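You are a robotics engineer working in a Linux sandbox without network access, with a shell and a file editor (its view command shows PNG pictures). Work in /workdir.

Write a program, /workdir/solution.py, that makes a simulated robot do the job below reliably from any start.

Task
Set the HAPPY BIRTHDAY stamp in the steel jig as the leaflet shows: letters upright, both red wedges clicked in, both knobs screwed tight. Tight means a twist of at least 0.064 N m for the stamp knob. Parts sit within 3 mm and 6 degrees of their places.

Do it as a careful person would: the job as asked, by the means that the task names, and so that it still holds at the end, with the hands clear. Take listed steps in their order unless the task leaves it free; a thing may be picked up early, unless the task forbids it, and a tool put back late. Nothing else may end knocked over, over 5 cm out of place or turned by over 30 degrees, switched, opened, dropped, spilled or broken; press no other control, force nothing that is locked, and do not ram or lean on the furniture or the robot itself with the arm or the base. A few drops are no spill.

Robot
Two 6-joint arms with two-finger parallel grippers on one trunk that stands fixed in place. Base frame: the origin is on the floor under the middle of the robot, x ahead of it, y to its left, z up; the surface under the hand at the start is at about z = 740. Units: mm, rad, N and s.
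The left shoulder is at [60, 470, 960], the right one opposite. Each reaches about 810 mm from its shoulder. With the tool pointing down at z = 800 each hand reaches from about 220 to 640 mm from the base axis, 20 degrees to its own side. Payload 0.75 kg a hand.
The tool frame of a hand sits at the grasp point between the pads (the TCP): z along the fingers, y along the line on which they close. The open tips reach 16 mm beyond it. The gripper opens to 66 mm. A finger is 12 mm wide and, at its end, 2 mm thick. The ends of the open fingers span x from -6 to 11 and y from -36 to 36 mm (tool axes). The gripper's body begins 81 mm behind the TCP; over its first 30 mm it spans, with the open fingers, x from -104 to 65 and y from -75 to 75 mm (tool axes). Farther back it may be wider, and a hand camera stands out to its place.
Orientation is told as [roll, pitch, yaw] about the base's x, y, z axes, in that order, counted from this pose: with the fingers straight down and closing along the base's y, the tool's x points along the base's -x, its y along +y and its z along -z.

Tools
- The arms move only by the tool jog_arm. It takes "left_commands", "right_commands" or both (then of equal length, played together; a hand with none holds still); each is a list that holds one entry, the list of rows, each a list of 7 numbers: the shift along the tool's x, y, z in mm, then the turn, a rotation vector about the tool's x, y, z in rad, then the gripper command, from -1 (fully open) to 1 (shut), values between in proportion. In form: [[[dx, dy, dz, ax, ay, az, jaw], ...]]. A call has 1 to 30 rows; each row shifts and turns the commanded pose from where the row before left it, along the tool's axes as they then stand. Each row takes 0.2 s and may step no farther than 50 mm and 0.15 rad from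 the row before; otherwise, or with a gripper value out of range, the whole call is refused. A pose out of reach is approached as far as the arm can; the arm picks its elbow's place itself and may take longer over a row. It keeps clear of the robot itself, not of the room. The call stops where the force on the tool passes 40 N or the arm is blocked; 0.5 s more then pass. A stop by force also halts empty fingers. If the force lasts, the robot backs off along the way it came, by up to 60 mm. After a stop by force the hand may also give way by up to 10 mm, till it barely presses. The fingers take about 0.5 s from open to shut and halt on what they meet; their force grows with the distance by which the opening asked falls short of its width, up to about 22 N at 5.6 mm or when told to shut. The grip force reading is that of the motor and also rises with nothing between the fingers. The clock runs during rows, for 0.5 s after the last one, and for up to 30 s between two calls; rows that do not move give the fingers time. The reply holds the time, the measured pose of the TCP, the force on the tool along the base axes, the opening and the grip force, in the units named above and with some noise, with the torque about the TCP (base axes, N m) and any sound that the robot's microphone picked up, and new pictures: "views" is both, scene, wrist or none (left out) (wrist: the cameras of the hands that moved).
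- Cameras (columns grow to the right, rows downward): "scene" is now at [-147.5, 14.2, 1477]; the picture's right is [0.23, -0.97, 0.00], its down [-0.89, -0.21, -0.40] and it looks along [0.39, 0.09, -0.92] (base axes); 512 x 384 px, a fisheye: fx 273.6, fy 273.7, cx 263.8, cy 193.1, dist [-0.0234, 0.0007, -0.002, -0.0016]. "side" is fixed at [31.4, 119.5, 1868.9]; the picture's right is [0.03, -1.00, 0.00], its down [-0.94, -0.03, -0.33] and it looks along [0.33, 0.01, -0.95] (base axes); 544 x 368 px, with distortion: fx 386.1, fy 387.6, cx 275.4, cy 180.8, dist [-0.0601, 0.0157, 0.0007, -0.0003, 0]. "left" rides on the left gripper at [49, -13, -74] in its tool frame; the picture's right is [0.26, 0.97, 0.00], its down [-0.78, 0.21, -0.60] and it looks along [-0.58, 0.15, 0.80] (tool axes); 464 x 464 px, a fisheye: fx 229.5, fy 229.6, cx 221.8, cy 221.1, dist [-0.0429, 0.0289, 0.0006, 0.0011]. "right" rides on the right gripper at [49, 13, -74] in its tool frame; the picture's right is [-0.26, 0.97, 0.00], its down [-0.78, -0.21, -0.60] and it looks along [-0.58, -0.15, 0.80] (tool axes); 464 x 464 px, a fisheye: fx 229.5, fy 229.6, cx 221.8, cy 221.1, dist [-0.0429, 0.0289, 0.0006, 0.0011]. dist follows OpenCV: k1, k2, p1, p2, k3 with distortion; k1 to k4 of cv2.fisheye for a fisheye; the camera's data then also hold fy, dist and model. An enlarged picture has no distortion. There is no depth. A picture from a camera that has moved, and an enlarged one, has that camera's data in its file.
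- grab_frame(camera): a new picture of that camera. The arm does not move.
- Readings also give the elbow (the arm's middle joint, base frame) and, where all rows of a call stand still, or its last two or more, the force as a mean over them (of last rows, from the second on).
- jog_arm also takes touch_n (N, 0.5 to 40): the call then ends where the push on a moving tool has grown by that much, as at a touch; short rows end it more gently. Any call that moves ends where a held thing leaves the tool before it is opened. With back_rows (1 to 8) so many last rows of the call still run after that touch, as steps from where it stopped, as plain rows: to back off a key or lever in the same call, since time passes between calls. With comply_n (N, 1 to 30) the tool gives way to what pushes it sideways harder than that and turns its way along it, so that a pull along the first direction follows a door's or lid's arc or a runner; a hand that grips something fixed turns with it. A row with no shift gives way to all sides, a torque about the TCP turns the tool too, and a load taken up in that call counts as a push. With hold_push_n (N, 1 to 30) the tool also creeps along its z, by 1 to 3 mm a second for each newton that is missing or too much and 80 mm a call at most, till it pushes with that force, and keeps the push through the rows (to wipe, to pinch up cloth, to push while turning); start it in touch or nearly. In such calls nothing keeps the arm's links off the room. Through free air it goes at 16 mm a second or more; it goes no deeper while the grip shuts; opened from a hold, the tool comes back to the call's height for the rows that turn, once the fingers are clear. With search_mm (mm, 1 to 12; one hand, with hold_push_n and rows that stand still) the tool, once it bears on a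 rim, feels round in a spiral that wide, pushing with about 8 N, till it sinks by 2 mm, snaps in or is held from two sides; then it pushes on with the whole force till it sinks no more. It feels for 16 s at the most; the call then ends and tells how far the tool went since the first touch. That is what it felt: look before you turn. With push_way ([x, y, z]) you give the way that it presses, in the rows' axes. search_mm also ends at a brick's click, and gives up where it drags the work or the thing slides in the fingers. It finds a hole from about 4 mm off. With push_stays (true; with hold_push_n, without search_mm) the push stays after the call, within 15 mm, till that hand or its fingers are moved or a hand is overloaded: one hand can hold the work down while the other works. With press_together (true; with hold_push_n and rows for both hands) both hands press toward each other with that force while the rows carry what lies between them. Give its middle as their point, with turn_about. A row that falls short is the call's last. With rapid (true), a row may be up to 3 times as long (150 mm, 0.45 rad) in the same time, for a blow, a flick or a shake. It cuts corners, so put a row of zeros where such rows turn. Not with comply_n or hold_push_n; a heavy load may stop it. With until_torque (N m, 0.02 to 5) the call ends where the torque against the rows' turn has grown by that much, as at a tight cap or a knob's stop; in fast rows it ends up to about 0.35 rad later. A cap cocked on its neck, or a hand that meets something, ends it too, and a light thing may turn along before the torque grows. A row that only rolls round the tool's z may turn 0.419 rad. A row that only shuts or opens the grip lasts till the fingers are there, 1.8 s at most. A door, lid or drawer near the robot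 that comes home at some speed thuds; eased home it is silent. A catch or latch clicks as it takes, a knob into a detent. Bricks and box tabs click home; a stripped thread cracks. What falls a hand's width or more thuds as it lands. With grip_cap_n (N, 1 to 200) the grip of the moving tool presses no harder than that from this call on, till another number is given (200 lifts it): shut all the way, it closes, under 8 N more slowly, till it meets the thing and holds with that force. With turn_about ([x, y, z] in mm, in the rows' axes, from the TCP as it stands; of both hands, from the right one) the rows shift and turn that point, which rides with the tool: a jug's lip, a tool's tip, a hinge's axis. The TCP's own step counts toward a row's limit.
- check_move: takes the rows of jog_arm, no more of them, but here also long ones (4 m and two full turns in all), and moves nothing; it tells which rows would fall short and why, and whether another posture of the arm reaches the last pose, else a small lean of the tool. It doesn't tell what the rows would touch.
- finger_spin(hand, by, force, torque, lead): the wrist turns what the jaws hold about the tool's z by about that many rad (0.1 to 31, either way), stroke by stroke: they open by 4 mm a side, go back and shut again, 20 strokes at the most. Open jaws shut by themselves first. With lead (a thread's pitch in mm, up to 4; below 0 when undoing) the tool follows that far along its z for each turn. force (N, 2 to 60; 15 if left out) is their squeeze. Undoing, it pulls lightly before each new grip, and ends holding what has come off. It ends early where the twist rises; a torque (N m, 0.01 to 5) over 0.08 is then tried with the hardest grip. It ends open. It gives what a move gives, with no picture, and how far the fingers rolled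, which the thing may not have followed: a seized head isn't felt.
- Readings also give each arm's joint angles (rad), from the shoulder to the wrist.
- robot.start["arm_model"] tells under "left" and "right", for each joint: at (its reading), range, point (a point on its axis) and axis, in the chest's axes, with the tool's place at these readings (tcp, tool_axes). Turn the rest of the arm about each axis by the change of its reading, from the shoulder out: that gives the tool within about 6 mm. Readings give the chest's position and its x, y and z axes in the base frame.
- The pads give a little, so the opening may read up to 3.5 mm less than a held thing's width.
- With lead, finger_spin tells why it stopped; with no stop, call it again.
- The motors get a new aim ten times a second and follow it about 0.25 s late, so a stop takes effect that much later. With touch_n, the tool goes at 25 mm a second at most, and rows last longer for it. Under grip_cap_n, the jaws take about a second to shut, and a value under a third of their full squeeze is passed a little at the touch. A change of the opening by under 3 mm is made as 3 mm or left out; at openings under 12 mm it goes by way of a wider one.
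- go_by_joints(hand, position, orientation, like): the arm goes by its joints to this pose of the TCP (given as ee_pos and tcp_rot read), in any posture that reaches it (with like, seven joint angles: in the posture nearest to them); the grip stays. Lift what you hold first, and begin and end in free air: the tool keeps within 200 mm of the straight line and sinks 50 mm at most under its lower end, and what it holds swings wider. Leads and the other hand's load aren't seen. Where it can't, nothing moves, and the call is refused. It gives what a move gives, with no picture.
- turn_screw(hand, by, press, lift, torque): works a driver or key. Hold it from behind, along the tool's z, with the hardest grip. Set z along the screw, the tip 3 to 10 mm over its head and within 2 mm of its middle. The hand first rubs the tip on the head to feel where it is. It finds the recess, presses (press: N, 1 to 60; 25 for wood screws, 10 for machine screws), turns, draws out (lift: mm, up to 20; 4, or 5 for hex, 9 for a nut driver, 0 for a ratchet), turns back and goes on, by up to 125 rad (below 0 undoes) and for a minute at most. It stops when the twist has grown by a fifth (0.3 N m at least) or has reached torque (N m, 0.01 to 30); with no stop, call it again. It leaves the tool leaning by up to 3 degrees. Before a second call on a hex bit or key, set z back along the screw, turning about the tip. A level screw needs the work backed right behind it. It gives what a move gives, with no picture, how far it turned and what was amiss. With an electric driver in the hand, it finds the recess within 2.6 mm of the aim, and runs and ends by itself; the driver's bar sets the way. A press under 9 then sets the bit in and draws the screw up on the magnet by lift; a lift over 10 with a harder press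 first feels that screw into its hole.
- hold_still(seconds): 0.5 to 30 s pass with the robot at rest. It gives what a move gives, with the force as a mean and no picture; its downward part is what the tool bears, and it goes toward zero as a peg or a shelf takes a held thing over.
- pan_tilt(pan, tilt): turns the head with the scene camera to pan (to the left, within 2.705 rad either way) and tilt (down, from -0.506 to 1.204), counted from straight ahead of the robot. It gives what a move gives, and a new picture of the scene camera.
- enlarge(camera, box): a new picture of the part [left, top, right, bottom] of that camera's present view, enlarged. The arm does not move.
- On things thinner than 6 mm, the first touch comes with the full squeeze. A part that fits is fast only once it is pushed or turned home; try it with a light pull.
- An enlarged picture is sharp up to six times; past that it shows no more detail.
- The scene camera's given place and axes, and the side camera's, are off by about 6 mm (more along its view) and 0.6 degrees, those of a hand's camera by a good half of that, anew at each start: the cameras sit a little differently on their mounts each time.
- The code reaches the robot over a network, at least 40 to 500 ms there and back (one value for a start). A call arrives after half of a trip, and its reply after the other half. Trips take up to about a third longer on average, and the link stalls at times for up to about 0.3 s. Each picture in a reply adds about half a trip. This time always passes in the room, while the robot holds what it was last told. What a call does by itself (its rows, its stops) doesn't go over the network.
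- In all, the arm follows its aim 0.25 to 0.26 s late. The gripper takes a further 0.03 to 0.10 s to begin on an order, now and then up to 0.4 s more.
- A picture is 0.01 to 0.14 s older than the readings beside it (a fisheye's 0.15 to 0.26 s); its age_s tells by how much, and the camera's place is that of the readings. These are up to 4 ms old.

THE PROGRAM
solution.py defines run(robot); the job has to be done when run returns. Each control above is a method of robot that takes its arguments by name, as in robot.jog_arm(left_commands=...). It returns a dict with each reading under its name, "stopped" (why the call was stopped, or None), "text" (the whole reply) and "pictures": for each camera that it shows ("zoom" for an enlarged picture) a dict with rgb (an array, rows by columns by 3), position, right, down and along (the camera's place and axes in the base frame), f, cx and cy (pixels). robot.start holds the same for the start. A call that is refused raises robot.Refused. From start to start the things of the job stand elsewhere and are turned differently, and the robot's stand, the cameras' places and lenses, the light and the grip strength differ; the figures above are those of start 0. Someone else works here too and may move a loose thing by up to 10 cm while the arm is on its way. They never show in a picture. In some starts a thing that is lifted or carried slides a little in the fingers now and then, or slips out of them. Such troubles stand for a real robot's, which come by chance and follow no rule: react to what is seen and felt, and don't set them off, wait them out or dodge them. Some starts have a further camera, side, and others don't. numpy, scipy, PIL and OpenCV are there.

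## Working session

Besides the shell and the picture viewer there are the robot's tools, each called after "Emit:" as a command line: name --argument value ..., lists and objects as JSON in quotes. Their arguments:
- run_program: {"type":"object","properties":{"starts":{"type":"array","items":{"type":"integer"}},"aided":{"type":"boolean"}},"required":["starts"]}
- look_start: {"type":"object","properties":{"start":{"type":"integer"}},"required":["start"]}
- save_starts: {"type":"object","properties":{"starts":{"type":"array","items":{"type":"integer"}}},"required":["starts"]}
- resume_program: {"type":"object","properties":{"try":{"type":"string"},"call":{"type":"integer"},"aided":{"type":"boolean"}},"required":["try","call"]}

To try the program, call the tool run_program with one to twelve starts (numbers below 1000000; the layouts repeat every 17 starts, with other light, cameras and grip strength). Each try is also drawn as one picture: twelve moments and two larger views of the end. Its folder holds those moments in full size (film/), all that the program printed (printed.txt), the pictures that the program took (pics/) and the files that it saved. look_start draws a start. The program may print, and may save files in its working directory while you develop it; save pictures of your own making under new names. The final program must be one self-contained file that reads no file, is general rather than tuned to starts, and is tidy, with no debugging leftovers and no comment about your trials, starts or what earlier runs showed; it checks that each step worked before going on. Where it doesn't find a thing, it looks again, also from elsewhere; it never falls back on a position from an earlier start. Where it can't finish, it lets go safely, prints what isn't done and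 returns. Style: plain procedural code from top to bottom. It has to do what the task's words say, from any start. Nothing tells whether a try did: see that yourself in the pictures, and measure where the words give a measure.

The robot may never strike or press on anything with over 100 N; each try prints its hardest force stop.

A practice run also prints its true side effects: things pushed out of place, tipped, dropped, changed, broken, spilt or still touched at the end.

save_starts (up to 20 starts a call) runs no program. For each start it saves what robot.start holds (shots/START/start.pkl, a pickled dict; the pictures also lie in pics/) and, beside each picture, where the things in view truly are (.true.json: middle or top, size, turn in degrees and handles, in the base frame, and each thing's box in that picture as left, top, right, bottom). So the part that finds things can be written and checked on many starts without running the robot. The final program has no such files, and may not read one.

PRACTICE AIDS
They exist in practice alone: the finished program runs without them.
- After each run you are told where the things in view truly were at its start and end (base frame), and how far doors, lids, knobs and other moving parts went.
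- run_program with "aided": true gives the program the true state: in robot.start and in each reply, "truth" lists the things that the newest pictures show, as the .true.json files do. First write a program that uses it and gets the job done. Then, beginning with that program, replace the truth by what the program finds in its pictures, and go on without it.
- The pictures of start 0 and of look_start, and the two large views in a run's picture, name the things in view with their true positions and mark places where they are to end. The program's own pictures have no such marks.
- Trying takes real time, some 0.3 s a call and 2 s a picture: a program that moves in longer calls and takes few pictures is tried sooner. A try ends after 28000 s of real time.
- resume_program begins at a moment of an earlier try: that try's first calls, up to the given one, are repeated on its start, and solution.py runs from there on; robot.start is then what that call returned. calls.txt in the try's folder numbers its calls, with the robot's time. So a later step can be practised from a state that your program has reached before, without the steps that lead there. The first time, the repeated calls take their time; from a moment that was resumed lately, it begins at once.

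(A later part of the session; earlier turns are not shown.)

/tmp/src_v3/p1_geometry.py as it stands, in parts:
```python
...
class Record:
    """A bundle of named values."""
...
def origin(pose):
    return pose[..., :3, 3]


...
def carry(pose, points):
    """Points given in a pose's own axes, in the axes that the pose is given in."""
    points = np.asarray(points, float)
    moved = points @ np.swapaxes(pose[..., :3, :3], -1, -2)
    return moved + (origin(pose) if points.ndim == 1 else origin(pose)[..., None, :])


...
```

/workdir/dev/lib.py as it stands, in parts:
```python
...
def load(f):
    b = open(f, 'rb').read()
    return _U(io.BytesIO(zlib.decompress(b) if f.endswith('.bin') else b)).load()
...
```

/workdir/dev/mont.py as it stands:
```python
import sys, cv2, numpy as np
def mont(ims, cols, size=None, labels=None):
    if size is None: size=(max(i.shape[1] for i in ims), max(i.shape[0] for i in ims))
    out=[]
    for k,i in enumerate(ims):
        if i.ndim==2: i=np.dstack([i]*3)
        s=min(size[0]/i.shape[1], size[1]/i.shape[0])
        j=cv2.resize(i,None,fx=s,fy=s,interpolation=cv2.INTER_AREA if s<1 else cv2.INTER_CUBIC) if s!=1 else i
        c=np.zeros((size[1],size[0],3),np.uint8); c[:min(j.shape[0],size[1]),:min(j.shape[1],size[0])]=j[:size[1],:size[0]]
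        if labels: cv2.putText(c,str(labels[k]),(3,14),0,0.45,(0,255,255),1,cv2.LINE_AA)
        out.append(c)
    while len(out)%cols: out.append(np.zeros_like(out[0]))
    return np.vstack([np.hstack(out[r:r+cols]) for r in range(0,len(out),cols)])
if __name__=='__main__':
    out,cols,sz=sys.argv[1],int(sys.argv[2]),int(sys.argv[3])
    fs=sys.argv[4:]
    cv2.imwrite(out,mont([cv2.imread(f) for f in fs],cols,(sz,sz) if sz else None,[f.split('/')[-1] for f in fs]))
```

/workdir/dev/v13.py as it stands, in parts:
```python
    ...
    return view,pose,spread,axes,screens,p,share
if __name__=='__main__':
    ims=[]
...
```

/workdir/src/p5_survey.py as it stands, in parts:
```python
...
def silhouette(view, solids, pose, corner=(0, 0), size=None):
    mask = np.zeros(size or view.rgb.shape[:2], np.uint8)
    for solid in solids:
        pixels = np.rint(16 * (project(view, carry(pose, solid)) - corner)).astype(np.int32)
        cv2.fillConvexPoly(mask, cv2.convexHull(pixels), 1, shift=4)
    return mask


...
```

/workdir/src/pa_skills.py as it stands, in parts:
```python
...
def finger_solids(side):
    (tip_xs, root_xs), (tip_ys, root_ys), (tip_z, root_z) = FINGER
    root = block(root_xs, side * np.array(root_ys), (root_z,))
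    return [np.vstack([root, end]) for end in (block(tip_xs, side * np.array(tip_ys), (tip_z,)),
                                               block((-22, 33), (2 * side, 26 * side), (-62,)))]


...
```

```bash
cd /workdir; cat > dev/sum.sh <<'E'
#!/bin/bash
for r in "$@"; do echo "== $r"; grep -E "TROUBLE|LOWER|POSE|READ|ASIDE|MAKE ROOM|STROKE|Stopped|not clear|Traceback|Error|  twist|REPLY" $r/printed.txt | grep -v "torque grew" | cut -c1-220 | head -${N:-40}; done
E
chmod +x dev/sum.sh; dev/sum.sh runs/025*; ls runs/025_start101/film; du -sh runs; df -h /workdir | tail -1
```

```text
== runs/025_start101
[85 218s]   LOWER 2 [0.43 2.51 6.69] [ 1.51 -0.05 -0.3 ]
[87 223s]   LOWER 4 [0.49 1.74 6.12] [ 0.56 -0.29 -0.14]
[89 227s]   LOWER 6 [-0.73  1.5   5.33] [ 0.73 -0.59  0.17]
[331 759s] TROUBLE the stamp is not as it was seen 
[729 1630s] REPLY jog_arm {} None ['heard: snap']
[769 1718s] REPLY jog_arm {} None ['heard: snap']
[803 1790s] STROKE left 18 19.999999999999975
[1034 2346s]   twist 0.17370473539345904
[1087 2461s] STROKE right 30 0.0
[1202 2846s]   twist 0.31924315031418216
== runs/025_start102
[89 190s]   LOWER 2 [-0.46  0.46  0.24] [0.24 0.02 0.14]
[124 246s] TROUBLE the stamp does not go into its slot 
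[126 249s]   ASIDE stamp
[147 284s] TROUBLE the stamp is not as it was seen 
[198 370s] TROUBLE the stamp has shifted too far in the fingers 
[200 374s]   ASIDE stamp
[204 383s] TROUBLE the right hand does not get where it is sent 
[206 386s]   ASIDE stamp
[288 517s] TROUBLE the stamp has shifted too far in the fingers 
[290 520s]   ASIDE stamp
[618 1110s] TROUBLE the left hand does not get where it is sent 
[620 1113s]   ASIDE stamp
[659 1172s] TROUBLE the stamp has shifted too far in the fingers 
[661 1175s]   ASIDE stamp
[897 1589s] REPLY jog_arm {} None ['heard: snap']
[955 1695s] REPLY jog_arm {} None ['heard: snap']
[984 1740s] STROKE left 30 0.0
[1105 2084s]   twist 0.44972533468874715
[1156 2174s] STROKE right 30 0.0
[1283 2515s]   twist 0.3695631509725434
== runs/025_start103
[91 226s]   LOWER 2 [-0.44  0.67  1.88] [0.63 1.28 0.2 ]
[476 1026s] TROUBLE the left hand does not get where it is sent 
[478 1030s]   ASIDE stamp
[803 1717s] REPLY jog_arm {} None ['heard: snap']
[839 1798s] REPLY jog_arm {} None ['heard: snap']
[866 1855s] STROKE left 30 0.0
[976 2221s]   twist 0.16966672051588214
[1013 2295s] STROKE right 30 0.0
[1131 2675s]   twist 0.21962771764052325
== runs/025_start104
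[86 200s]   LOWER 2 [ 1.28 -0.1   0.56] [0.26 0.36 0.13]
[308 602s] TROUBLE the stamp is not as it was seen 
[724 1327s] REPLY jog_arm {} None ['heard: snap']
[779 1430s] REPLY jog_arm {} None ['heard: snap']
[804 1476s] STROKE left 30 0.0
[920 1800s]   twist 0.16117408462928845
[979 1913s] STROKE right 30 0.0
[1090 2233s]   twist 0.3601525613208898
00_0s.png
01_86s.png
02_170s.png
03_326s.png
04_511s.png
05_851s.png
06_1057s.png
07_1450s.png
08_1783s.png
09_2438s.png
10_2846s.png
11_2882s.png
2.0G	runs
/dev/vda        252G  3.7G   78G   5% /
```

View /workdir/runs/025_start101/film.png

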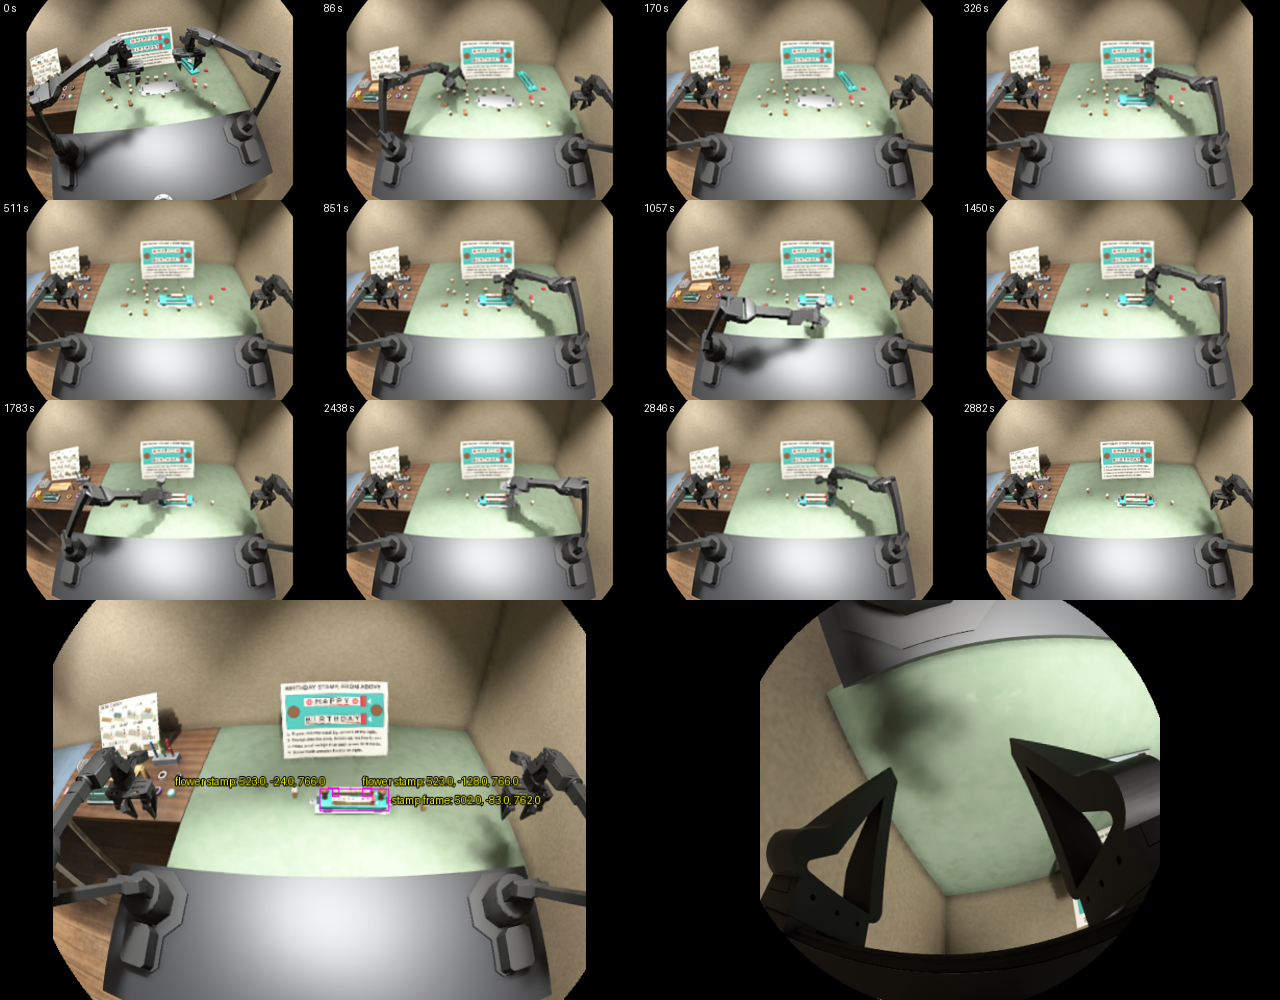

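```bash
cd /workdir && sed -n '1,40p' runs/025_start101/printed.txt | cut -c1-200; echo; grep -E "height|  twist|STROKE" runs/025_start101/printed.txt | head -36 | cut -c1-100 | paste - - ; grep -E "height|  twist|STROKE" runs/025_start103/printed.txt | head -18 | cut -c1-100 | paste - -;  grep -E "height|  twist|STROKE" runs/025_start104/printed.txt | head -19 | cut -c1-100 | paste - -
```

```text
[0 0s] STEP 1 calibrate
[10 10s] survey {'leaflet': 1, 'jig': 1, 'frame': 1, 'wedge': 2, 'knob': 2} **AABDEHHIKLPPRTYY []
[60 158s] adjust 4 36 (array([ 0.02, -0.03,  0.14, -0.1 ,  0.69, -0.41]), array([-1.86,  5.2 ,  1.76]), array([-0.1 ,  0.36, -0.38])) (array([ 0.11, -0.27,  0.07,  0.03,  0.25,  0.47]), array([-0.39, 
[61 170s] STEP 2 fetch_hemmed_in
[68 170s] survey {'leaflet': 1, 'jig': 1, 'frame': 1, 'wedge': 2, 'knob': 2} **AABDEHHIKLPPRTYY []
[68 170s] STEP 3 set_frame
[68 170s] PLAN frame None [ 711. -341.] ('right', 'tilt 25', np.float64(21.0), 4.5, True, array([500., -82.]), 5.2)
[70 188s]   fit r frame share 0.81 [0.7  0.3  1.08] [ 0.07 -0.27  0.12] z 1.0 w 66.0
[77 202s]   fit r frameH share 0.82 [-0.19 -0.13  0.05] [-0.53 -0.6   0.52] z 41.8 w 20.7
[79 208s]   fit r frameH share 0.75 [ 0.28 -0.14  0.23] [0.19 0.25 0.04] z 56.7 w 20.7
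[79 208s]   fit r frameH share 0.75 [-0.  0. -0.] [-0.01 -0.01 -0.  ] z 56.7 w 20.7
[85 218s]   fit r frameH share 0.65 [-0.07  0.07  0.02] [ 0.31  0.1  -0.16] z 14.8 w 20.7
[85 218s]   fit r frameH share 0.66 [0.02 0.02 0.15] [ 0.53  0.05 -0.1 ] z 14.6 w 20.7
[85 218s]   LOWER 2 [0.43 2.51 6.69] [ 1.51 -0.05 -0.3 ]
[86 223s]     glide 10 miss [-1.77 -0.3  -3.42] [-0.2   0.16  0.15] [10.6, 6.7, -7.4]
[87 223s]   fit r frameH share 0.64 [ 0.09 -0.13  0.1 ] [ 0.1   0.38 -0.02] z 13.9 w 20.7
[87 223s]   fit r frameH share 0.65 [-0.   -0.05 -0.2 ] [-0.58 -0.03  0.11] z 14.1 w 20.7
[87 223s]   LOWER 4 [0.49 1.74 6.12] [ 0.56 -0.29 -0.14]
[88 227s]     glide 10 miss [-1.72 -1.24 -3.52] [-0.32  0.21 -0.06] [12.3, 8.8, -5.1]
[89 227s]   fit r frameH share 0.65 [0.01 0.   0.1 ] [ 0.06  0.42 -0.14] z 13.3 w 20.7
[89 227s]   fit r frameH share 0.64 [ 0.  0. -0.] [ 0.02  0.   -0.01] z 13.3 w 20.7
[89 227s]   LOWER 6 [-0.73  1.5   5.33] [ 0.73 -0.59  0.17]
[90 232s]     glide 10 miss [-0.43 -0.82 -2.52] [-0.26  0.   -0.1 ] [13.2, 8.8, -7.0]
[95 240s]   fit r frame share 0.75 [ 0.07  0.02 -2.99] [ 0.41  0.18 -0.02] z 7.9 w 65.7
[95 240s] STEP 4 set_stamp 21.0 0
[95 240s] PLAN stamp * [584.  56.] ('left', 'tilt 30', np.float64(20.0), 4.5, False, array([307., -57.]), 6.6)
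[95 240s] PLAN stamp * [576. -68.] ('right', 'tilt 35', np.float64(20.0), 4.5, True, array([ 522., -134.]), 6.0)
[97 244s]   fit r stampf share 0.89 [-0.41  0.61  0.83] [ 0.31 -0.34  1.95] z 0.8 w 65.7
[104 257s]   fit r stampfH share 0.82 [-0.86 -0.5   1.06] [ 0.66 -0.26  1.13] z 32.1 w 18.9
[106 261s]   fit r stampfH share 0.80 [0.06 0.12 0.06] [ 0.19 -0.13  0.15] z 61.2 w 18.9
[106 261s]   fit r frame share 0.99 [-0.3   0.27  0.06] [ 0.28 -0.17 -0.03] z 8.0 w 18.9
[108 264s]   fit r stampfH share 0.86 [-0.07  0.03  0.07] [-0.04 -0.06 -0.14] z 35.4 w 18.9
[108 264s]   fit r frame share 0.92 [-0.61  0.48 -0.2 ] [ 0.16 -0.36  0.22] z 7.7 w 18.9
[110 271s]     glide 3 miss [-0.99  1.2   0.04] [0.35 0.27 0.05] [-11.3, -4.6, 3.9]
[111 273s]     glide 1 miss [-0.32 -0.26 -1.02] [-0.05  0.25 -0.24] [-0.7, 0.3, 3.8]
[112 276s]     glide 1 miss [-0.37  1.11 -0.43] [ 0.32  0.02 -0.  ] [-12.6, -7.6, 4.1]
[117 284s]   fit r frame share 0.90 [-1.11  0.21  0.25] [ 0.09 -0.2  -0.04] z 8.2 w 65.7
[117 284s]   fit r stampf share 0.68 [1.71 0.29 0.59] [1.65 0.6  1.24] z 8.8 w 65.7
[117 284s]   IN FRAME [1.52 0.81 0.6 ] [1.65 0.6  1.24]
[117 284s] STEP 5 set_stamp 21.0 1

[803 1790s] STROKE left 18 19.999999999999975	[805 1794s]   height 22.59 turned 0.0 twist 0.05
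[815 1816s]   height 22.37 turned 1.3 twist -0.02	[822 1835s]   height 22.16 turned 2.6 twist -0.05
[829 1852s]   height 22.00 turned 3.9 twist -0.05	[836 1870s]   height 21.78 turned 5.2 twist 0.02
[848 1897s]   height 21.47 turned 6.5 twist 0.02	[855 1913s]   height 21.36 turned 7.8 twist 0.05
[862 1930s]   height 21.19 turned 9.1 twist 0.00	[869 1949s]   height 20.88 turned 10.4 twist 0.02
[876 1967s]   height 20.75 turned 11.7 twist 0.05	[883 1984s]   height 20.54 turned 13.0 twist 0.04
[891 2002s]   height 20.22 turned 14.3 twist 0.03	[899 2022s]   height 20.03 turned 15.6 twist -0.03
[906 2040s]   height 19.98 turned 16.9 twist -0.02	[916 2062s]   height 19.75 turned 18.2 twist 0.05
[923 2080s]   height 19.52 turned 19.5 twist -0.00	[930 2098s]   height 19.31 turned 20.8 twist 0.02
[937 2115s]   height 19.13 turned 22.1 twist 0.02	[944 2133s]   height 18.96 turned 23.4 twist 0.03
[955 2156s]   height 18.63 turned 24.7 twist -0.02	[962 2174s]   height 18.48 turned 26.0 twist 0.02
[971 2195s]   height 18.28 turned 27.3 twist -0.03	[981 2217s]   height 18.02 turned 28.6 twist 0.05
[988 2235s]   height 17.73 turned 29.9 twist 0.01	[995 2252s]   height 17.68 turned 31.2 twist -0.02
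[1005 2273s]   height 17.46 turned 32.5 twist 0.01	[1013 2294s]   height 17.17 turned 33.8 twist -0.04
[1020 2312s]   height 17.02 turned 35.1 twist -0.02	[1029 2334s]   height 16.77 turned 36.4 twist -0.05
[1034 2346s]   twist 0.17370473539345904	[1039 2356s]   height 16.76 turned 37.8 twist 0.14
[1087 2461s] STROKE right 30 0.0	[1089 2465s]   height 21.64 turned 0.0 twist 0.05
[1097 2490s]   height 21.87 turned 2.5 twist 0.06	[1104 2515s]   height 21.58 turned 5.0 twist 0.06
[866 1855s] STROKE left 30 0.0	[868 1863s]   height 22.66 turned 0.0 twist 0.05
[876 1888s]   height 22.22 turned 2.5 twist 0.06	[883 1913s]   height 21.82 turned 5.0 twist -0.04
[891 1939s]   height 21.41 turned 7.7 twist 0.03	[899 1963s]   height 20.97 turned 10.2 twist 0.05
[906 1986s]   height 20.59 turned 12.7 twist 0.05	[913 2010s]   height 20.13 turned 15.2 twist 0.04
[920 2033s]   height 19.80 turned 17.7 twist 0.02	[927 2056s]   height 19.35 turned 20.2 twist 0.02
[934 2080s]   height 19.01 turned 22.7 twist 0.01	[941 2103s]   height 18.60 turned 25.2 twist 0.03
[948 2128s]   height 18.20 turned 27.7 twist 0.01	[955 2151s]   height 17.82 turned 30.2 twist -0.02
[962 2176s]   height 17.39 turned 32.7 twist 0.04	[969 2200s]   height 16.98 turned 35.2 twist -0.02
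[976 2221s]   twist 0.16966672051588214	[982 2235s]   height 16.59 turned 38.1 twist 0.17
[804 1476s] STROKE left 30 0.0	[806 1480s]   height 22.44 turned 0.0 twist 0.05
[815 1505s]   height 22.41 turned 2.5 twist 0.04	[822 1526s]   height 21.41 turned 5.0 twist 0.07
[830 1546s]   height 21.26 turned 7.5 twist 0.09	[837 1568s]   height 21.07 turned 10.0 twist 0.09
[844 1590s]   height 20.45 turned 12.5 twist 0.02	[851 1612s]   height 20.17 turned 15.0 twist 0.07
[858 1634s]   height 19.59 turned 17.5 twist 0.06	[869 1660s]   height 19.70 turned 20.0 twist 0.05
[876 1679s]   height 18.62 turned 22.5 twist 0.04	[887 1703s]   height 18.65 turned 25.0 twist 0.03
[894 1726s]   height 18.14 turned 27.5 twist 0.04	[901 1748s]   height 17.90 turned 30.0 twist 0.06
[908 1767s]   height 17.22 turned 32.5 twist 0.04	[916 1787s]   height 17.09 turned 35.0 twist 0.03
[920 1800s]   twist 0.16117408462928845	[926 1812s]   height 16.45 turned 37.9 twist 0.16
[979 1913s] STROKE right 30 0.0	
```

```bash
cd /workdir && awk '{split($1,a,"["); n=a[2]+0; if (n>=94 && n<=292) print}' runs/025_start102/printed.txt | cut -c1-170
```

```text
[94 197s]   fit r frame share 0.77 [-0.27 -0.26 -0.58] [-0.21  0.38 -0.06] z 8.2 w 65.8
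[94 197s] STEP 4 set_stamp 21.0 0
[94 197s] PLAN stamp * [ 477. -265.] ('right', 'tilt 15', np.float64(20.0), 4.5, True, array([475., -86.]), 3.4)
[94 197s] PLAN stamp * [555.  85.] ('left', 'tilt 25', np.float64(24.0), 4.5, False, array([322.,  43.]), 6.5)
[96 201s]   fit r stampf share 0.83 [-0.01 -0.09  0.66] [ 0.14 -0.18 -1.54] z 0.7 w 65.8
[103 211s]   fit r stampfH share 0.96 [ 0.95  1.25 -4.9 ] [ 2.36 -4.36  0.21] z 41.3 w 18.8
[105 217s]   fit r stampfH share 0.81 [ 0.34 -0.06  0.34] [ 0.36 -0.   -1.13] z 54.1 w 18.8
[105 217s]   fit r frame share 0.92 [-0.09  1.1   0.39] [-0.14  0.03 -0.08] z 8.5 w 18.8
[108 220s]   fit r stampfH share 0.90 [-0.08 -0.05  0.01] [-0.03  0.28  0.67] z 35.6 w 18.8
[108 220s]   fit r frame share 0.96 [-0.12  1.13  0.08] [-0.17  0.03 -0.01] z 8.2 w 18.8
[111 226s]     glide 3 miss [ -5.98  -3.01 -14.53] [-0.99  1.04  0.47] [-11.0, -9.6, 11.1]
[112 228s]     glide 1 miss [-1.11  1.18  1.71] [ 0.09 -0.09  0.33] [4.4, 4.3, -6.1]
[113 228s]   fit r stampfH share 0.90 [ 0.23 -0.    0.08] [ 0.05 -0.01 -0.64] z 36.5 w 18.8
[113 228s]   fit r frame share 0.92 [0.25 1.09 0.04] [-0.15 -0.    0.  ] z 8.2 w 18.8
[115 230s]   fit r stampfH share 0.93 [-0.12  0.02 -0.06] [0.   0.02 0.4 ] z 35.5 w 18.8
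[115 230s]   fit r frame share 0.97 [-0.07  1.04 -0.14] [-0.15  0.13  0.12] z 8.0 w 18.8
[117 235s]     glide 3 miss [ -4.21  -2.46 -15.31] [-0.93  0.5   0.01] [-10.0, -10.2, 11.9]
[118 237s]     glide 1 miss [1.32 2.18 2.52] [ 0.22 -0.68 -0.13] [1.2, 0.0, -6.8]
[119 237s]   fit r stampfH share 0.88 [ 0.22  0.1  -0.25] [ 0.06 -0.23 -0.7 ] z 35.9 w 18.8
[119 237s]   fit r frame share 0.92 [-0.03  1.   -0.02] [-0.29  0.04  0.03] z 8.1 w 18.8
[121 239s]   fit r stampfH share 0.86 [-0.22 -0.16  0.3 ] [-0.09  0.53  0.21] z 36.0 w 18.8
[121 239s]   fit r frame share 0.97 [-0.06  0.91  0.24] [0.02 0.08 0.03] z 8.4 w 18.8
[123 244s]     glide 3 miss [ -5.37  -4.41 -14.28] [-1.21  1.2  -0.06] [-12.4, -10.3, 11.1]
[124 246s]     glide 1 miss [-1.6   0.91  1.65] [-0.3  -0.05  0.11] [3.3, 3.5, -6.5]
[124 246s] TROUBLE the stamp does not go into its slot 
[126 249s]     glide 1 miss [-0.56  0.98  2.51] [ 0.09 -0.12 -0.14] [3.0, 3.4, -6.4]
[126 249s]   ASIDE stamp
[127 249s]   fit r stampfH share 0.84 [-0.03  0.08  0.24] [-0.06 -0.19  0.09] z 58.8 w 18.8
[145 270s] survey {'leaflet': 0, 'jig': 0, 'frame': 0, 'wedge': 2, 'knob': 2} **AABDEHHIKLPPRTYY []
[145 270s] PLAN stamp * [ 314. -166.] ('right', 'tilt 15', np.float64(20.0), 4.5, True, array([475., -86.]), 3.4)
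[145 270s] PLAN stamp * [555.  86.] ('left', 'tilt 25', np.float64(24.0), 4.5, False, array([272.,  31.]), 6.5)
[147 284s]   fit r stampf share 0.02 [-1.28 -1.76  0.06] [ 0.01  0.02 -2.67] z 0.0 w 65.8
[147 284s] TROUBLE the stamp is not as it was seen 
[155 288s] survey {'leaflet': 0, 'jig': 0, 'frame': 0, 'wedge': 2, 'knob': 2} **AABDEHHIKLPPRTYY []
[155 288s] PLAN stamp * [308. -75.] ('right', 'tilt 20', np.float64(20.0), 4.5, True, array([475., -86.]), 4.7)
[155 288s] PLAN stamp * [555.  85.] ('left', 'tilt 35', np.float64(24.0), 4.5, False, array([322.,  51.]), 6.7)
[157 302s]   fit r stampf share 0.88 [-0.51 -0.53  0.73] [-1.05 -0.15  1.9 ] z 0.8 w 65.8
[164 313s]   fit r stampfH share 0.84 [-0.82  0.49 -1.02] [ 0.3  -1.06 -0.23] z 36.8 w 18.8
[167 320s]   fit r stampfH share 0.93 [ 0.08 -0.29 -0.08] [ 0.27  0.12 -0.15] z 59.2 w 18.8
[167 320s]   fit r frame share 0.96 [-0.06  1.2   0.16] [-0.24  0.06  0.11] z 8.3 w 18.8
[170 324s]   fit r stampfH share 0.89 [ 0.08  0.15 -0.12] [ 0.01 -0.07 -0.03] z 35.8 w 18.8
[170 324s]   fit r frame share 0.94 [-0.07  1.09 -0.08] [-0.21  0.01  0.08] z 8.0 w 18.8
[173 330s]     glide 3 miss [ 0.4  -0.46 -0.72] [-0.08  0.05 -0.12] [-10.6, -8.9, 1.8]
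[174 332s]     glide 1 miss [ 0.85 -1.24 -2.05] [-0.19 -0.11  0.18] [-12.2, -9.5, 4.1]
[175 334s]     glide 1 miss [ 0.02 -0.53 -2.34] [-0.08 -0.17  0.23] [-12.4, -10.7, 4.0]
[180 340s]   fit r frame share 0.90 [-0.24  1.    0.2 ] [-0.07 -0.06  0.1 ] z 8.3 w 65.8
[180 340s]   fit r stampf share 0.75 [ 0.06 -0.2   0.55] [-0.29 -0.18  0.08] z 8.9 w 65.8
[180 340s]   IN FRAME [ 0.12 -0.29  0.55] [-0.29 -0.18  0.08]
[180 340s] STEP 5 set_stamp 21.0 1
[180 340s] PLAN stamp H [ 320. -452.] ('right', 'tilt 15', np.float64(20.0), 4.5, True, array([475., -90.]), 3.6)
[180 340s] PLAN stamp H [392. 153.] ('left', 'tilt 0', np.float64(16.0), 4.5, False, array([308.,  62.]), 6.0)
[182 345s]   fit r stampH share 0.83 [-0.28  0.24  0.27] [0.   0.2  1.72] z 0.3 w 65.8
[189 356s]   fit r stampHH share 0.91 [-1.63  0.29 -1.73] [ 0.87 -1.97 -0.72] z 40.7 w 18.8
[191 360s]   fit r stampHH share 0.89 [ 0.19  0.05 -0.17] [ 0.23 -0.06 -0.16] z 44.4 w 18.8
[191 360s]   fit r frame share 0.92 [0.02 1.3  0.01] [-0.16  0.09  0.11] z 8.1 w 18.8
[193 362s]   fit r stampHH share 0.89 [ 0.32  0.48 -1.73] [ 0.56 -1.53  0.03] z 35.3 w 18.8
[193 362s]   fit r frame share 0.93 [ 0.05  0.98 -0.67] [-0.33  0.07  0.07] z 7.5 w 18.8
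[195 367s]     glide 3 miss [ 0.05  0.02 -1.05] [0.25 0.08 0.05] [-13.7, -10.7, 1.7]
[196 369s]     glide 1 miss [ 0.33 -1.75 -4.48] [0.03 0.03 0.05] [-10.0, -6.0, 6.1]
[197 370s]     glide 1 miss [0.55 0.26 1.66] [ 0.24 -0.11  0.31] [-0.5, 0.3, -6.6]
[198 370s]   fit r stampHH share 0.85 [ 0.72  0.45 -1.78] [ 0.91 -1.06 -0.56] z 37.8 w 18.8
[198 370s]   fit r frame share 0.92 [ 0.26  0.99 -0.09] [-0.25  0.09  0.01] z 8.0 w 18.8
[198 370s] TROUBLE the stamp has shifted too far in the fingers 
[200 374s]     glide 1 miss [0.64 0.42 1.65] [ 0.15 -0.13 -0.03] [0.6, 1.0, -7.0]
[200 374s]   ASIDE stamp
[201 374s]   fit r stampHH share 0.91 [ 0.63  0.44 -1.12] [-0.27  0.36  0.45] z 62.6 w 18.8
[204 383s] TROUBLE the right hand does not get where it is sent 
[206 386s]     glide 1 miss [-0.21  0.43  0.84] [ 0.26 -0.02  0.1 ] [1.1, -0.8, -7.6]
[206 386s]   ASIDE stamp
[207 386s]   fit r stampHH share 0.98 [-0.71 -0.45  0.68] [ 0.34 -0.19  0.65] z 42.2 w 18.8
[223 405s] survey {'leaflet': 0, 'jig': 0, 'frame': 0, 'wedge': 2, 'knob': 2} *AABDEHHIKLPPRTYY []
[223 405s] PLAN stamp H [ 306. -149.] ('right', 'tilt 15', np.float64(20.0), 4.5, True, array([475., -90.]), 4.1)
[223 405s] PLAN stamp H [392. 153.] ('left', 'tilt 0', np.float64(20.0), 4.5, False, array([291.,  23.]), 5.9)
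[225 418s]   fit r stampH share 0.87 [-0.39  0.47  1.48] [ 0.42  0.04 -1.73] z 1.5 w 66.0
[232 428s]   fit r stampHH share 0.82 [-1.41  0.41 -2.44] [ 0.32  0.16 -0.03] z 38.2 w 18.8
[234 433s]   fit r stampHH share 0.81 [ 1.06 -0.19  2.87] [ 0.36 -1.1  -0.63] z 51.1 w 18.8
[234 433s]   fit r frame share 0.96 [ 0.05  1.   -0.19] [-0.27  0.12  0.09] z 7.9 w 18.8
[237 436s]   fit r stampHH share 0.93 [ 0.21  0.23 -1.43] [ 0.73 -1.79 -0.63] z 36.0 w 18.8
[237 436s]   fit r frame share 0.94 [ 0.25  1.11 -0.17] [-0.23  0.12  0.02] z 8.0 w 18.8
[241 442s]     settle 4 [-0.53  0.78 -0.59] [-0.01  0.21  0.11]
[242 446s]     glide 3 miss [-0.05 -1.39 -2.43] [ 0.14 -0.08 -0.13] [-13.3, -11.1, 1.7]
[243 447s]     glide 1 miss [ 0.4  -2.07 -3.05] [ 0.03 -0.07 -0.23] [-8.7, -7.5, 3.3]
[244 449s]     glide 1 miss [ 0.31 -0.61 -2.97] [ 0.25 -0.35 -0.36] [-14.3, -14.5, 3.0]
[249 456s]   fit r frame share 0.85 [0.04 1.02 0.33] [-0.18 -0.03  0.07] z 8.5 w 65.8
[249 456s]   fit r stampH share 0.82 [-1.77  0.09  0.57] [ 0.    0.35 -1.11] z 9.1 w 65.8
[249 456s]   IN FRAME [-1.88  0.09  0.57] [ 0.    0.35 -1.11]
[249 456s] STEP 6 set_stamp 21.0 2
[249 456s] PLAN stamp A [ 311. -364.] ('right', 'tilt 15', np.float64(20.0), 4.5, True, array([475., -90.]), 3.5)
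[249 456s] PLAN stamp A [537.  -2.] ('right', 'tilt 30', np.float64(20.0), 4.5, True, array([475., -90.]), 5.4)
[251 460s]   fit r stampA share 0.79 [-0.75  0.34  0.03] [-0.32  0.24  0.43] z 0.1 w 65.8
[258 470s]   fit r stampAH share 0.94 [ 0.52  0.32 -0.86] [ 0.97 -1.86 -0.6 ] z 38.6 w 18.8
[260 474s]   fit r stampAH share 0.83 [ 0.21 -0.12 -0.11] [ 0.06 -0.44 -0.64] z 47.2 w 18.8
[260 474s]   fit r frame share 0.93 [0.13 1.21 0.  ] [-0.15  0.09  0.04] z 8.1 w 18.8
[263 477s]   fit r stampAH share 0.81 [ 0.03  0.05 -0.5 ] [ 0.15 -0.22 -0.54] z 36.5 w 18.8
[263 477s]   fit r frame share 0.96 [-0.04  1.15 -0.3 ] [-0.29  0.11  0.03] z 7.8 w 18.8
[265 482s]     glide 3 miss [ 0.07  0.04 -0.77] [-0.    0.01 -0.31] [-12.6, -10.9, 1.8]
[266 484s]     glide 1 miss [-0.38 -1.56 -2.49] [-0.11  0.01 -0.25] [-7.1, -4.9, 7.8]
[267 486s]     glide 1 miss [-0.12  1.81 -2.82] [-0.23 -0.03 -0.19] [-13.5, -12.5, 6.4]
[272 492s]   fit r frame share 0.85 [0.21 1.08 0.27] [-0.19 -0.11  0.11] z 8.4 w 65.8
[272 492s]   fit r stampA share 0.71 [ 1.26 -0.08  0.37] [-0.33 -0.38 -1.46] z 8.9 w 65.8
[272 492s]   IN FRAME [ 1.38 -0.19  0.37] [-0.33 -0.38 -1.46]
[272 492s] STEP 7 set_stamp 21.0 3
[272 492s] PLAN stamp P [460. 260.] ('left', 'tilt 0', np.float64(16.0), 4.5, False, array([311.,  82.]), 6.1)
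[272 492s] PLAN stamp P [343. -80.] ('right', 'tilt 15', np.float64(20.0), 4.5, True, array([475., -90.]), 3.5)
[274 497s]   fit r stampP share 0.89 [-0.83  0.24  0.72] [-0.06  0.16  2.76] z 0.8 w 65.8
[283 509s]   fit r stampPH share 0.86 [-0.58  0.46 -2.06] [ 0.78 -1.93 -0.25] z 39.0 w 18.8
[285 513s]   fit r stampPH share 0.89 [-0.37 -0.25  0.15] [ 0.92 -0.96  0.44] z 60.0 w 18.8
[285 513s]   fit r frame share 0.93 [ 0.03  1.17 -0.15] [-0.37  0.07  0.08] z 8.0 w 18.8
[288 517s]   fit r stampPH share 0.92 [ 1.25  0.65 -3.21] [ 0.89 -1.24 -0.32] z 38.3 w 18.8
[288 517s]   fit r frame share 0.91 [ 0.35  1.22 -0.45] [-0.33  0.16 -0.32] z 7.7 w 18.8
[288 517s] TROUBLE the stamp has shifted too far in the fingers 
[290 520s]     glide 1 miss [ 0.93 -0.17  1.98] [ 0.1  -0.3  -0.06] [1.6, 1.7, -7.4]
[290 520s]   ASIDE stamp
[291 520s]   fit r stampPH share 0.91 [-0.    0.2  -0.52] [ 0.02 -0.37  0.1 ] z 62.2 w 18.8
```

```bash
cd /workdir/runs/025_start102 && python3 ../../dev/mont.py /tmp/m.png 4 450 v0096*.jpg v0103*.jpg v0105*stamp*.jpg v0108*stamp*.jpg v0182*.jpg v0189*.jpg v0193*stamp*.jpg v0198*stamp*.jpg v0201*.jpg v0283*.jpg v0285*stamp*.jpg v0288*stamp*.jpg
```

```text
(no output)
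```

View /tmp/m.png

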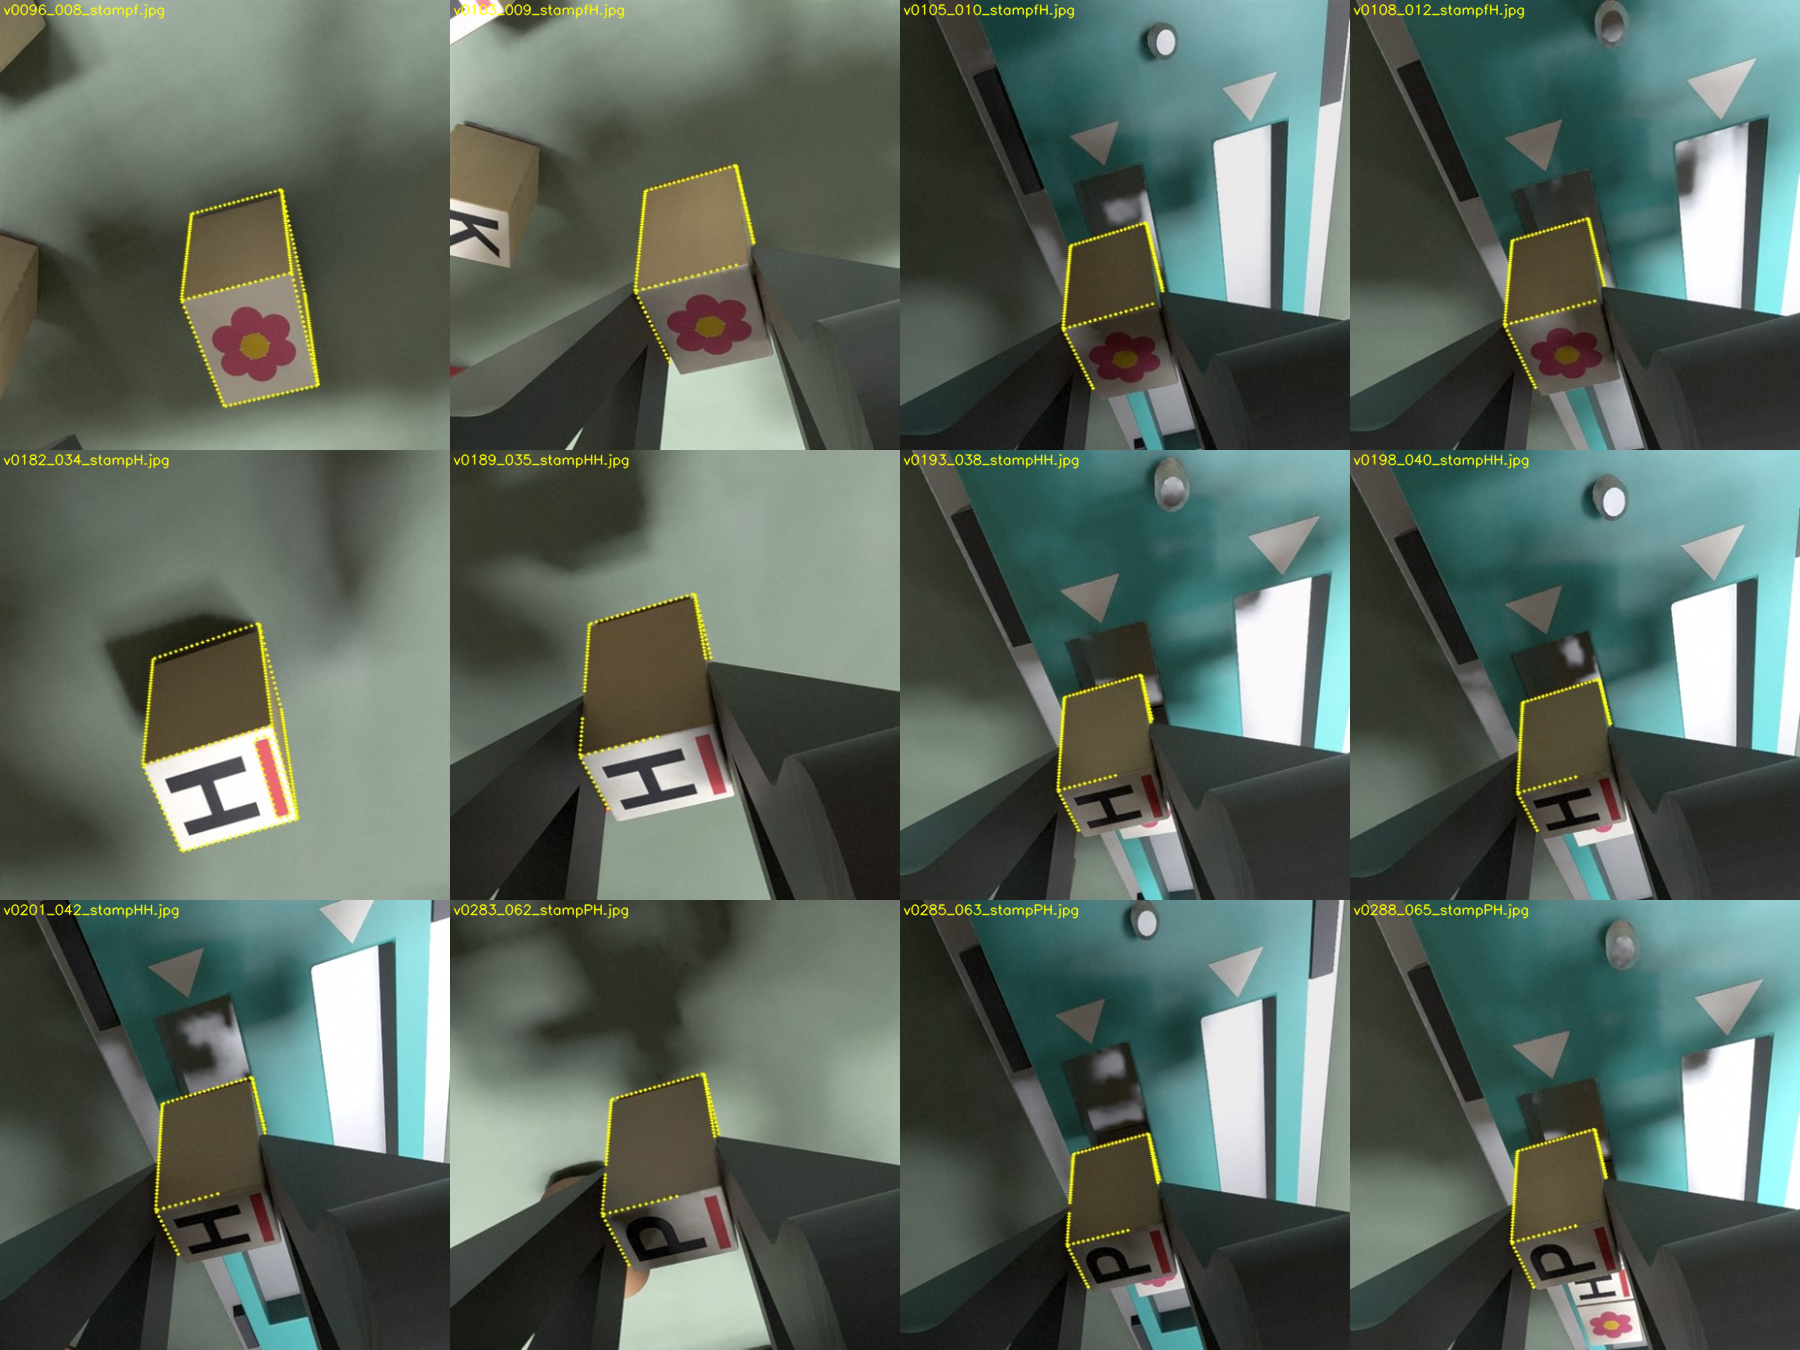

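```bash
cd /workdir && cat dev/lib.py | head -60; grep -h adjust runs/025*/printed.txt
```

```text
import sys, glob, pickle, time
sys.path.insert(0, '/workdir/dev')
for _f in sorted(glob.glob('/workdir/src/p*.py')): exec(compile(open(_f).read(), _f, 'exec'))
from mont import mont
np.set_printoptions(suppress=True, linewidth=200, precision=2)
def overlay(view, items, screens=(), gamma=0.7, scale=1.0):
    im = cv2.resize((255*(view.rgb[..., ::-1]/255.)**gamma).astype(np.uint8), None, fx=scale, fy=scale, interpolation=cv2.INTER_CUBIC)
    for shape, pose, col in items:
        for u in project(view, carry(pose, shape.points[edges_in_view(view, shape, pose, list(screens))])):
            cv2.circle(im, tuple(np.round(((u + .5)*scale - .5)*16).astype(int)), 13, col, -1, cv2.LINE_AA, 4)
    return im
def survey_log(s):
    return pickle.load(open(glob.glob(f'/workdir/runs/00[89]_start{s}/log.pkl')[0], 'rb'))
import io, zlib
def say(*a): print(*a)
_KINDS = dict(L=LETTER_STAMP, F=FLOWER_STAMP, FRAME=FRAME, WEDGE=WEDGE, KNOB=KNOB, JIG=JIG, LEAFLET=LEAFLET, Record=Record)
class _U(pickle.Unpickler):
    def persistent_load(s, k): return _KINDS[k]
    def find_class(s, m, n): return Record if n == 'SimpleNamespace' else super().find_class(m, n)
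def load(f):
    b = open(f, 'rb').read()
    return _U(io.BytesIO(zlib.decompress(b) if f.endswith('.bin') else b)).load()
def cell_at(f): return Record(**load(f)[2])
[60 158s] adjust 4 36 (array([ 0.02, -0.03,  0.14, -0.1 ,  0.69, -0.41]), array([-1.86,  5.2 ,  1.76]), array([-0.1 ,  0.36, -0.38])) (array([ 0.11, -0.27,  0.07,  0.03,  0.25,  0.47]), array([-0.39,  0.36, -3.02]), array([-0.04,  0.23,  0.23]))
[65 145s] adjust 4 45 (array([-0.41,  0.07, -0.3 ,  0.69, -0.69,  1.16]), array([-3.64,  0.96, -3.81]), array([ 0.01,  0.17, -0.19])) (array([-0.55, -0.22,  0.47,  1.26, -0.29,  0.53]), array([3.7 , 4.2 , 6.62]), array([ 0.08,  0.27, -0.3 ]))
[62 154s] adjust 4 60 (array([-0.2 , -0.02,  0.11,  1.46, -1.04, -1.14]), array([-2.34, -2.2 , -8.33]), array([-0.14,  0.3 ,  0.03])) (array([ 0.27, -0.26, -0.12, -0.1 , -1.84,  3.46]), array([-0.1 , -1.26,  0.88]), array([-0.08, -0.19,  0.12]))
[62 150s] adjust 4 41 (array([-0.24, -0.03, -0.01,  0.56,  1.76, -2.51]), array([4.04, 2.89, 5.41]), array([-0.38,  0.15, -0.04])) (array([-0.1 ,  0.23, -0.26,  0.18,  2.08, -0.51]), array([-0.34,  5.2 ,  4.22]), array([-0.27,  0.11,  0.01]))
```

```bash
cd /workdir && cat > dev/t_fing.py <<'E'
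exec(open('/workdir/dev/lib.py').read())
def rd(f):
    png, v, name, sign, pose, spread, axes, screens, p, share = load(f)
    return Record(rgb=cv2.imdecode(png, 1), **v), name, sign, pose, spread, axes, screens, p, share
if __name__ == '__main__':
    ims = []
    for run in sorted(glob.glob('runs/025*')):
        fs = sorted(glob.glob(run + '/v*H.jpg'))
        fs = [f for f in fs if f[:-4].endswith(('HH', 'fH', 'wedgeH', 'knobH', 'AH'))]
        for f in fs[1::len(fs) // 3][:3]:
            view, name, sign, pose, spread, axes, screens, p, share = rd(run + '/f' + f.split('/v')[1][:8] + '.pkl')
            im = (255 * (view.rgb[..., ::-1] / 255.) ** 0.55).astype(np.uint8).copy()
            for k, side in enumerate((-1, 1)):
                for solid, col in zip(finger_solids(side), ((0, 255, 255), (255, 0, 255))):
                    m = silhouette(view, [solid], screens[2 * k][1])
                    cv2.drawContours(im, cv2.findContours(m, cv2.RETR_LIST, cv2.CHAIN_APPROX_NONE)[0], -1, col, 1)
            cv2.putText(im, str(carry(inv(axes), origin(view.pose)).round(1)), (5, 40), 0, 0.7, (0, 255, 0), 2)
            ims.append(cv2.resize(im, (450, 450)))
    cv2.imwrite('/tmp/m.png', np.vstack([np.hstack(ims[k::3]) for k in range(3)]))
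E
python3 dev/t_fing.py
```

```text
(no output)
```

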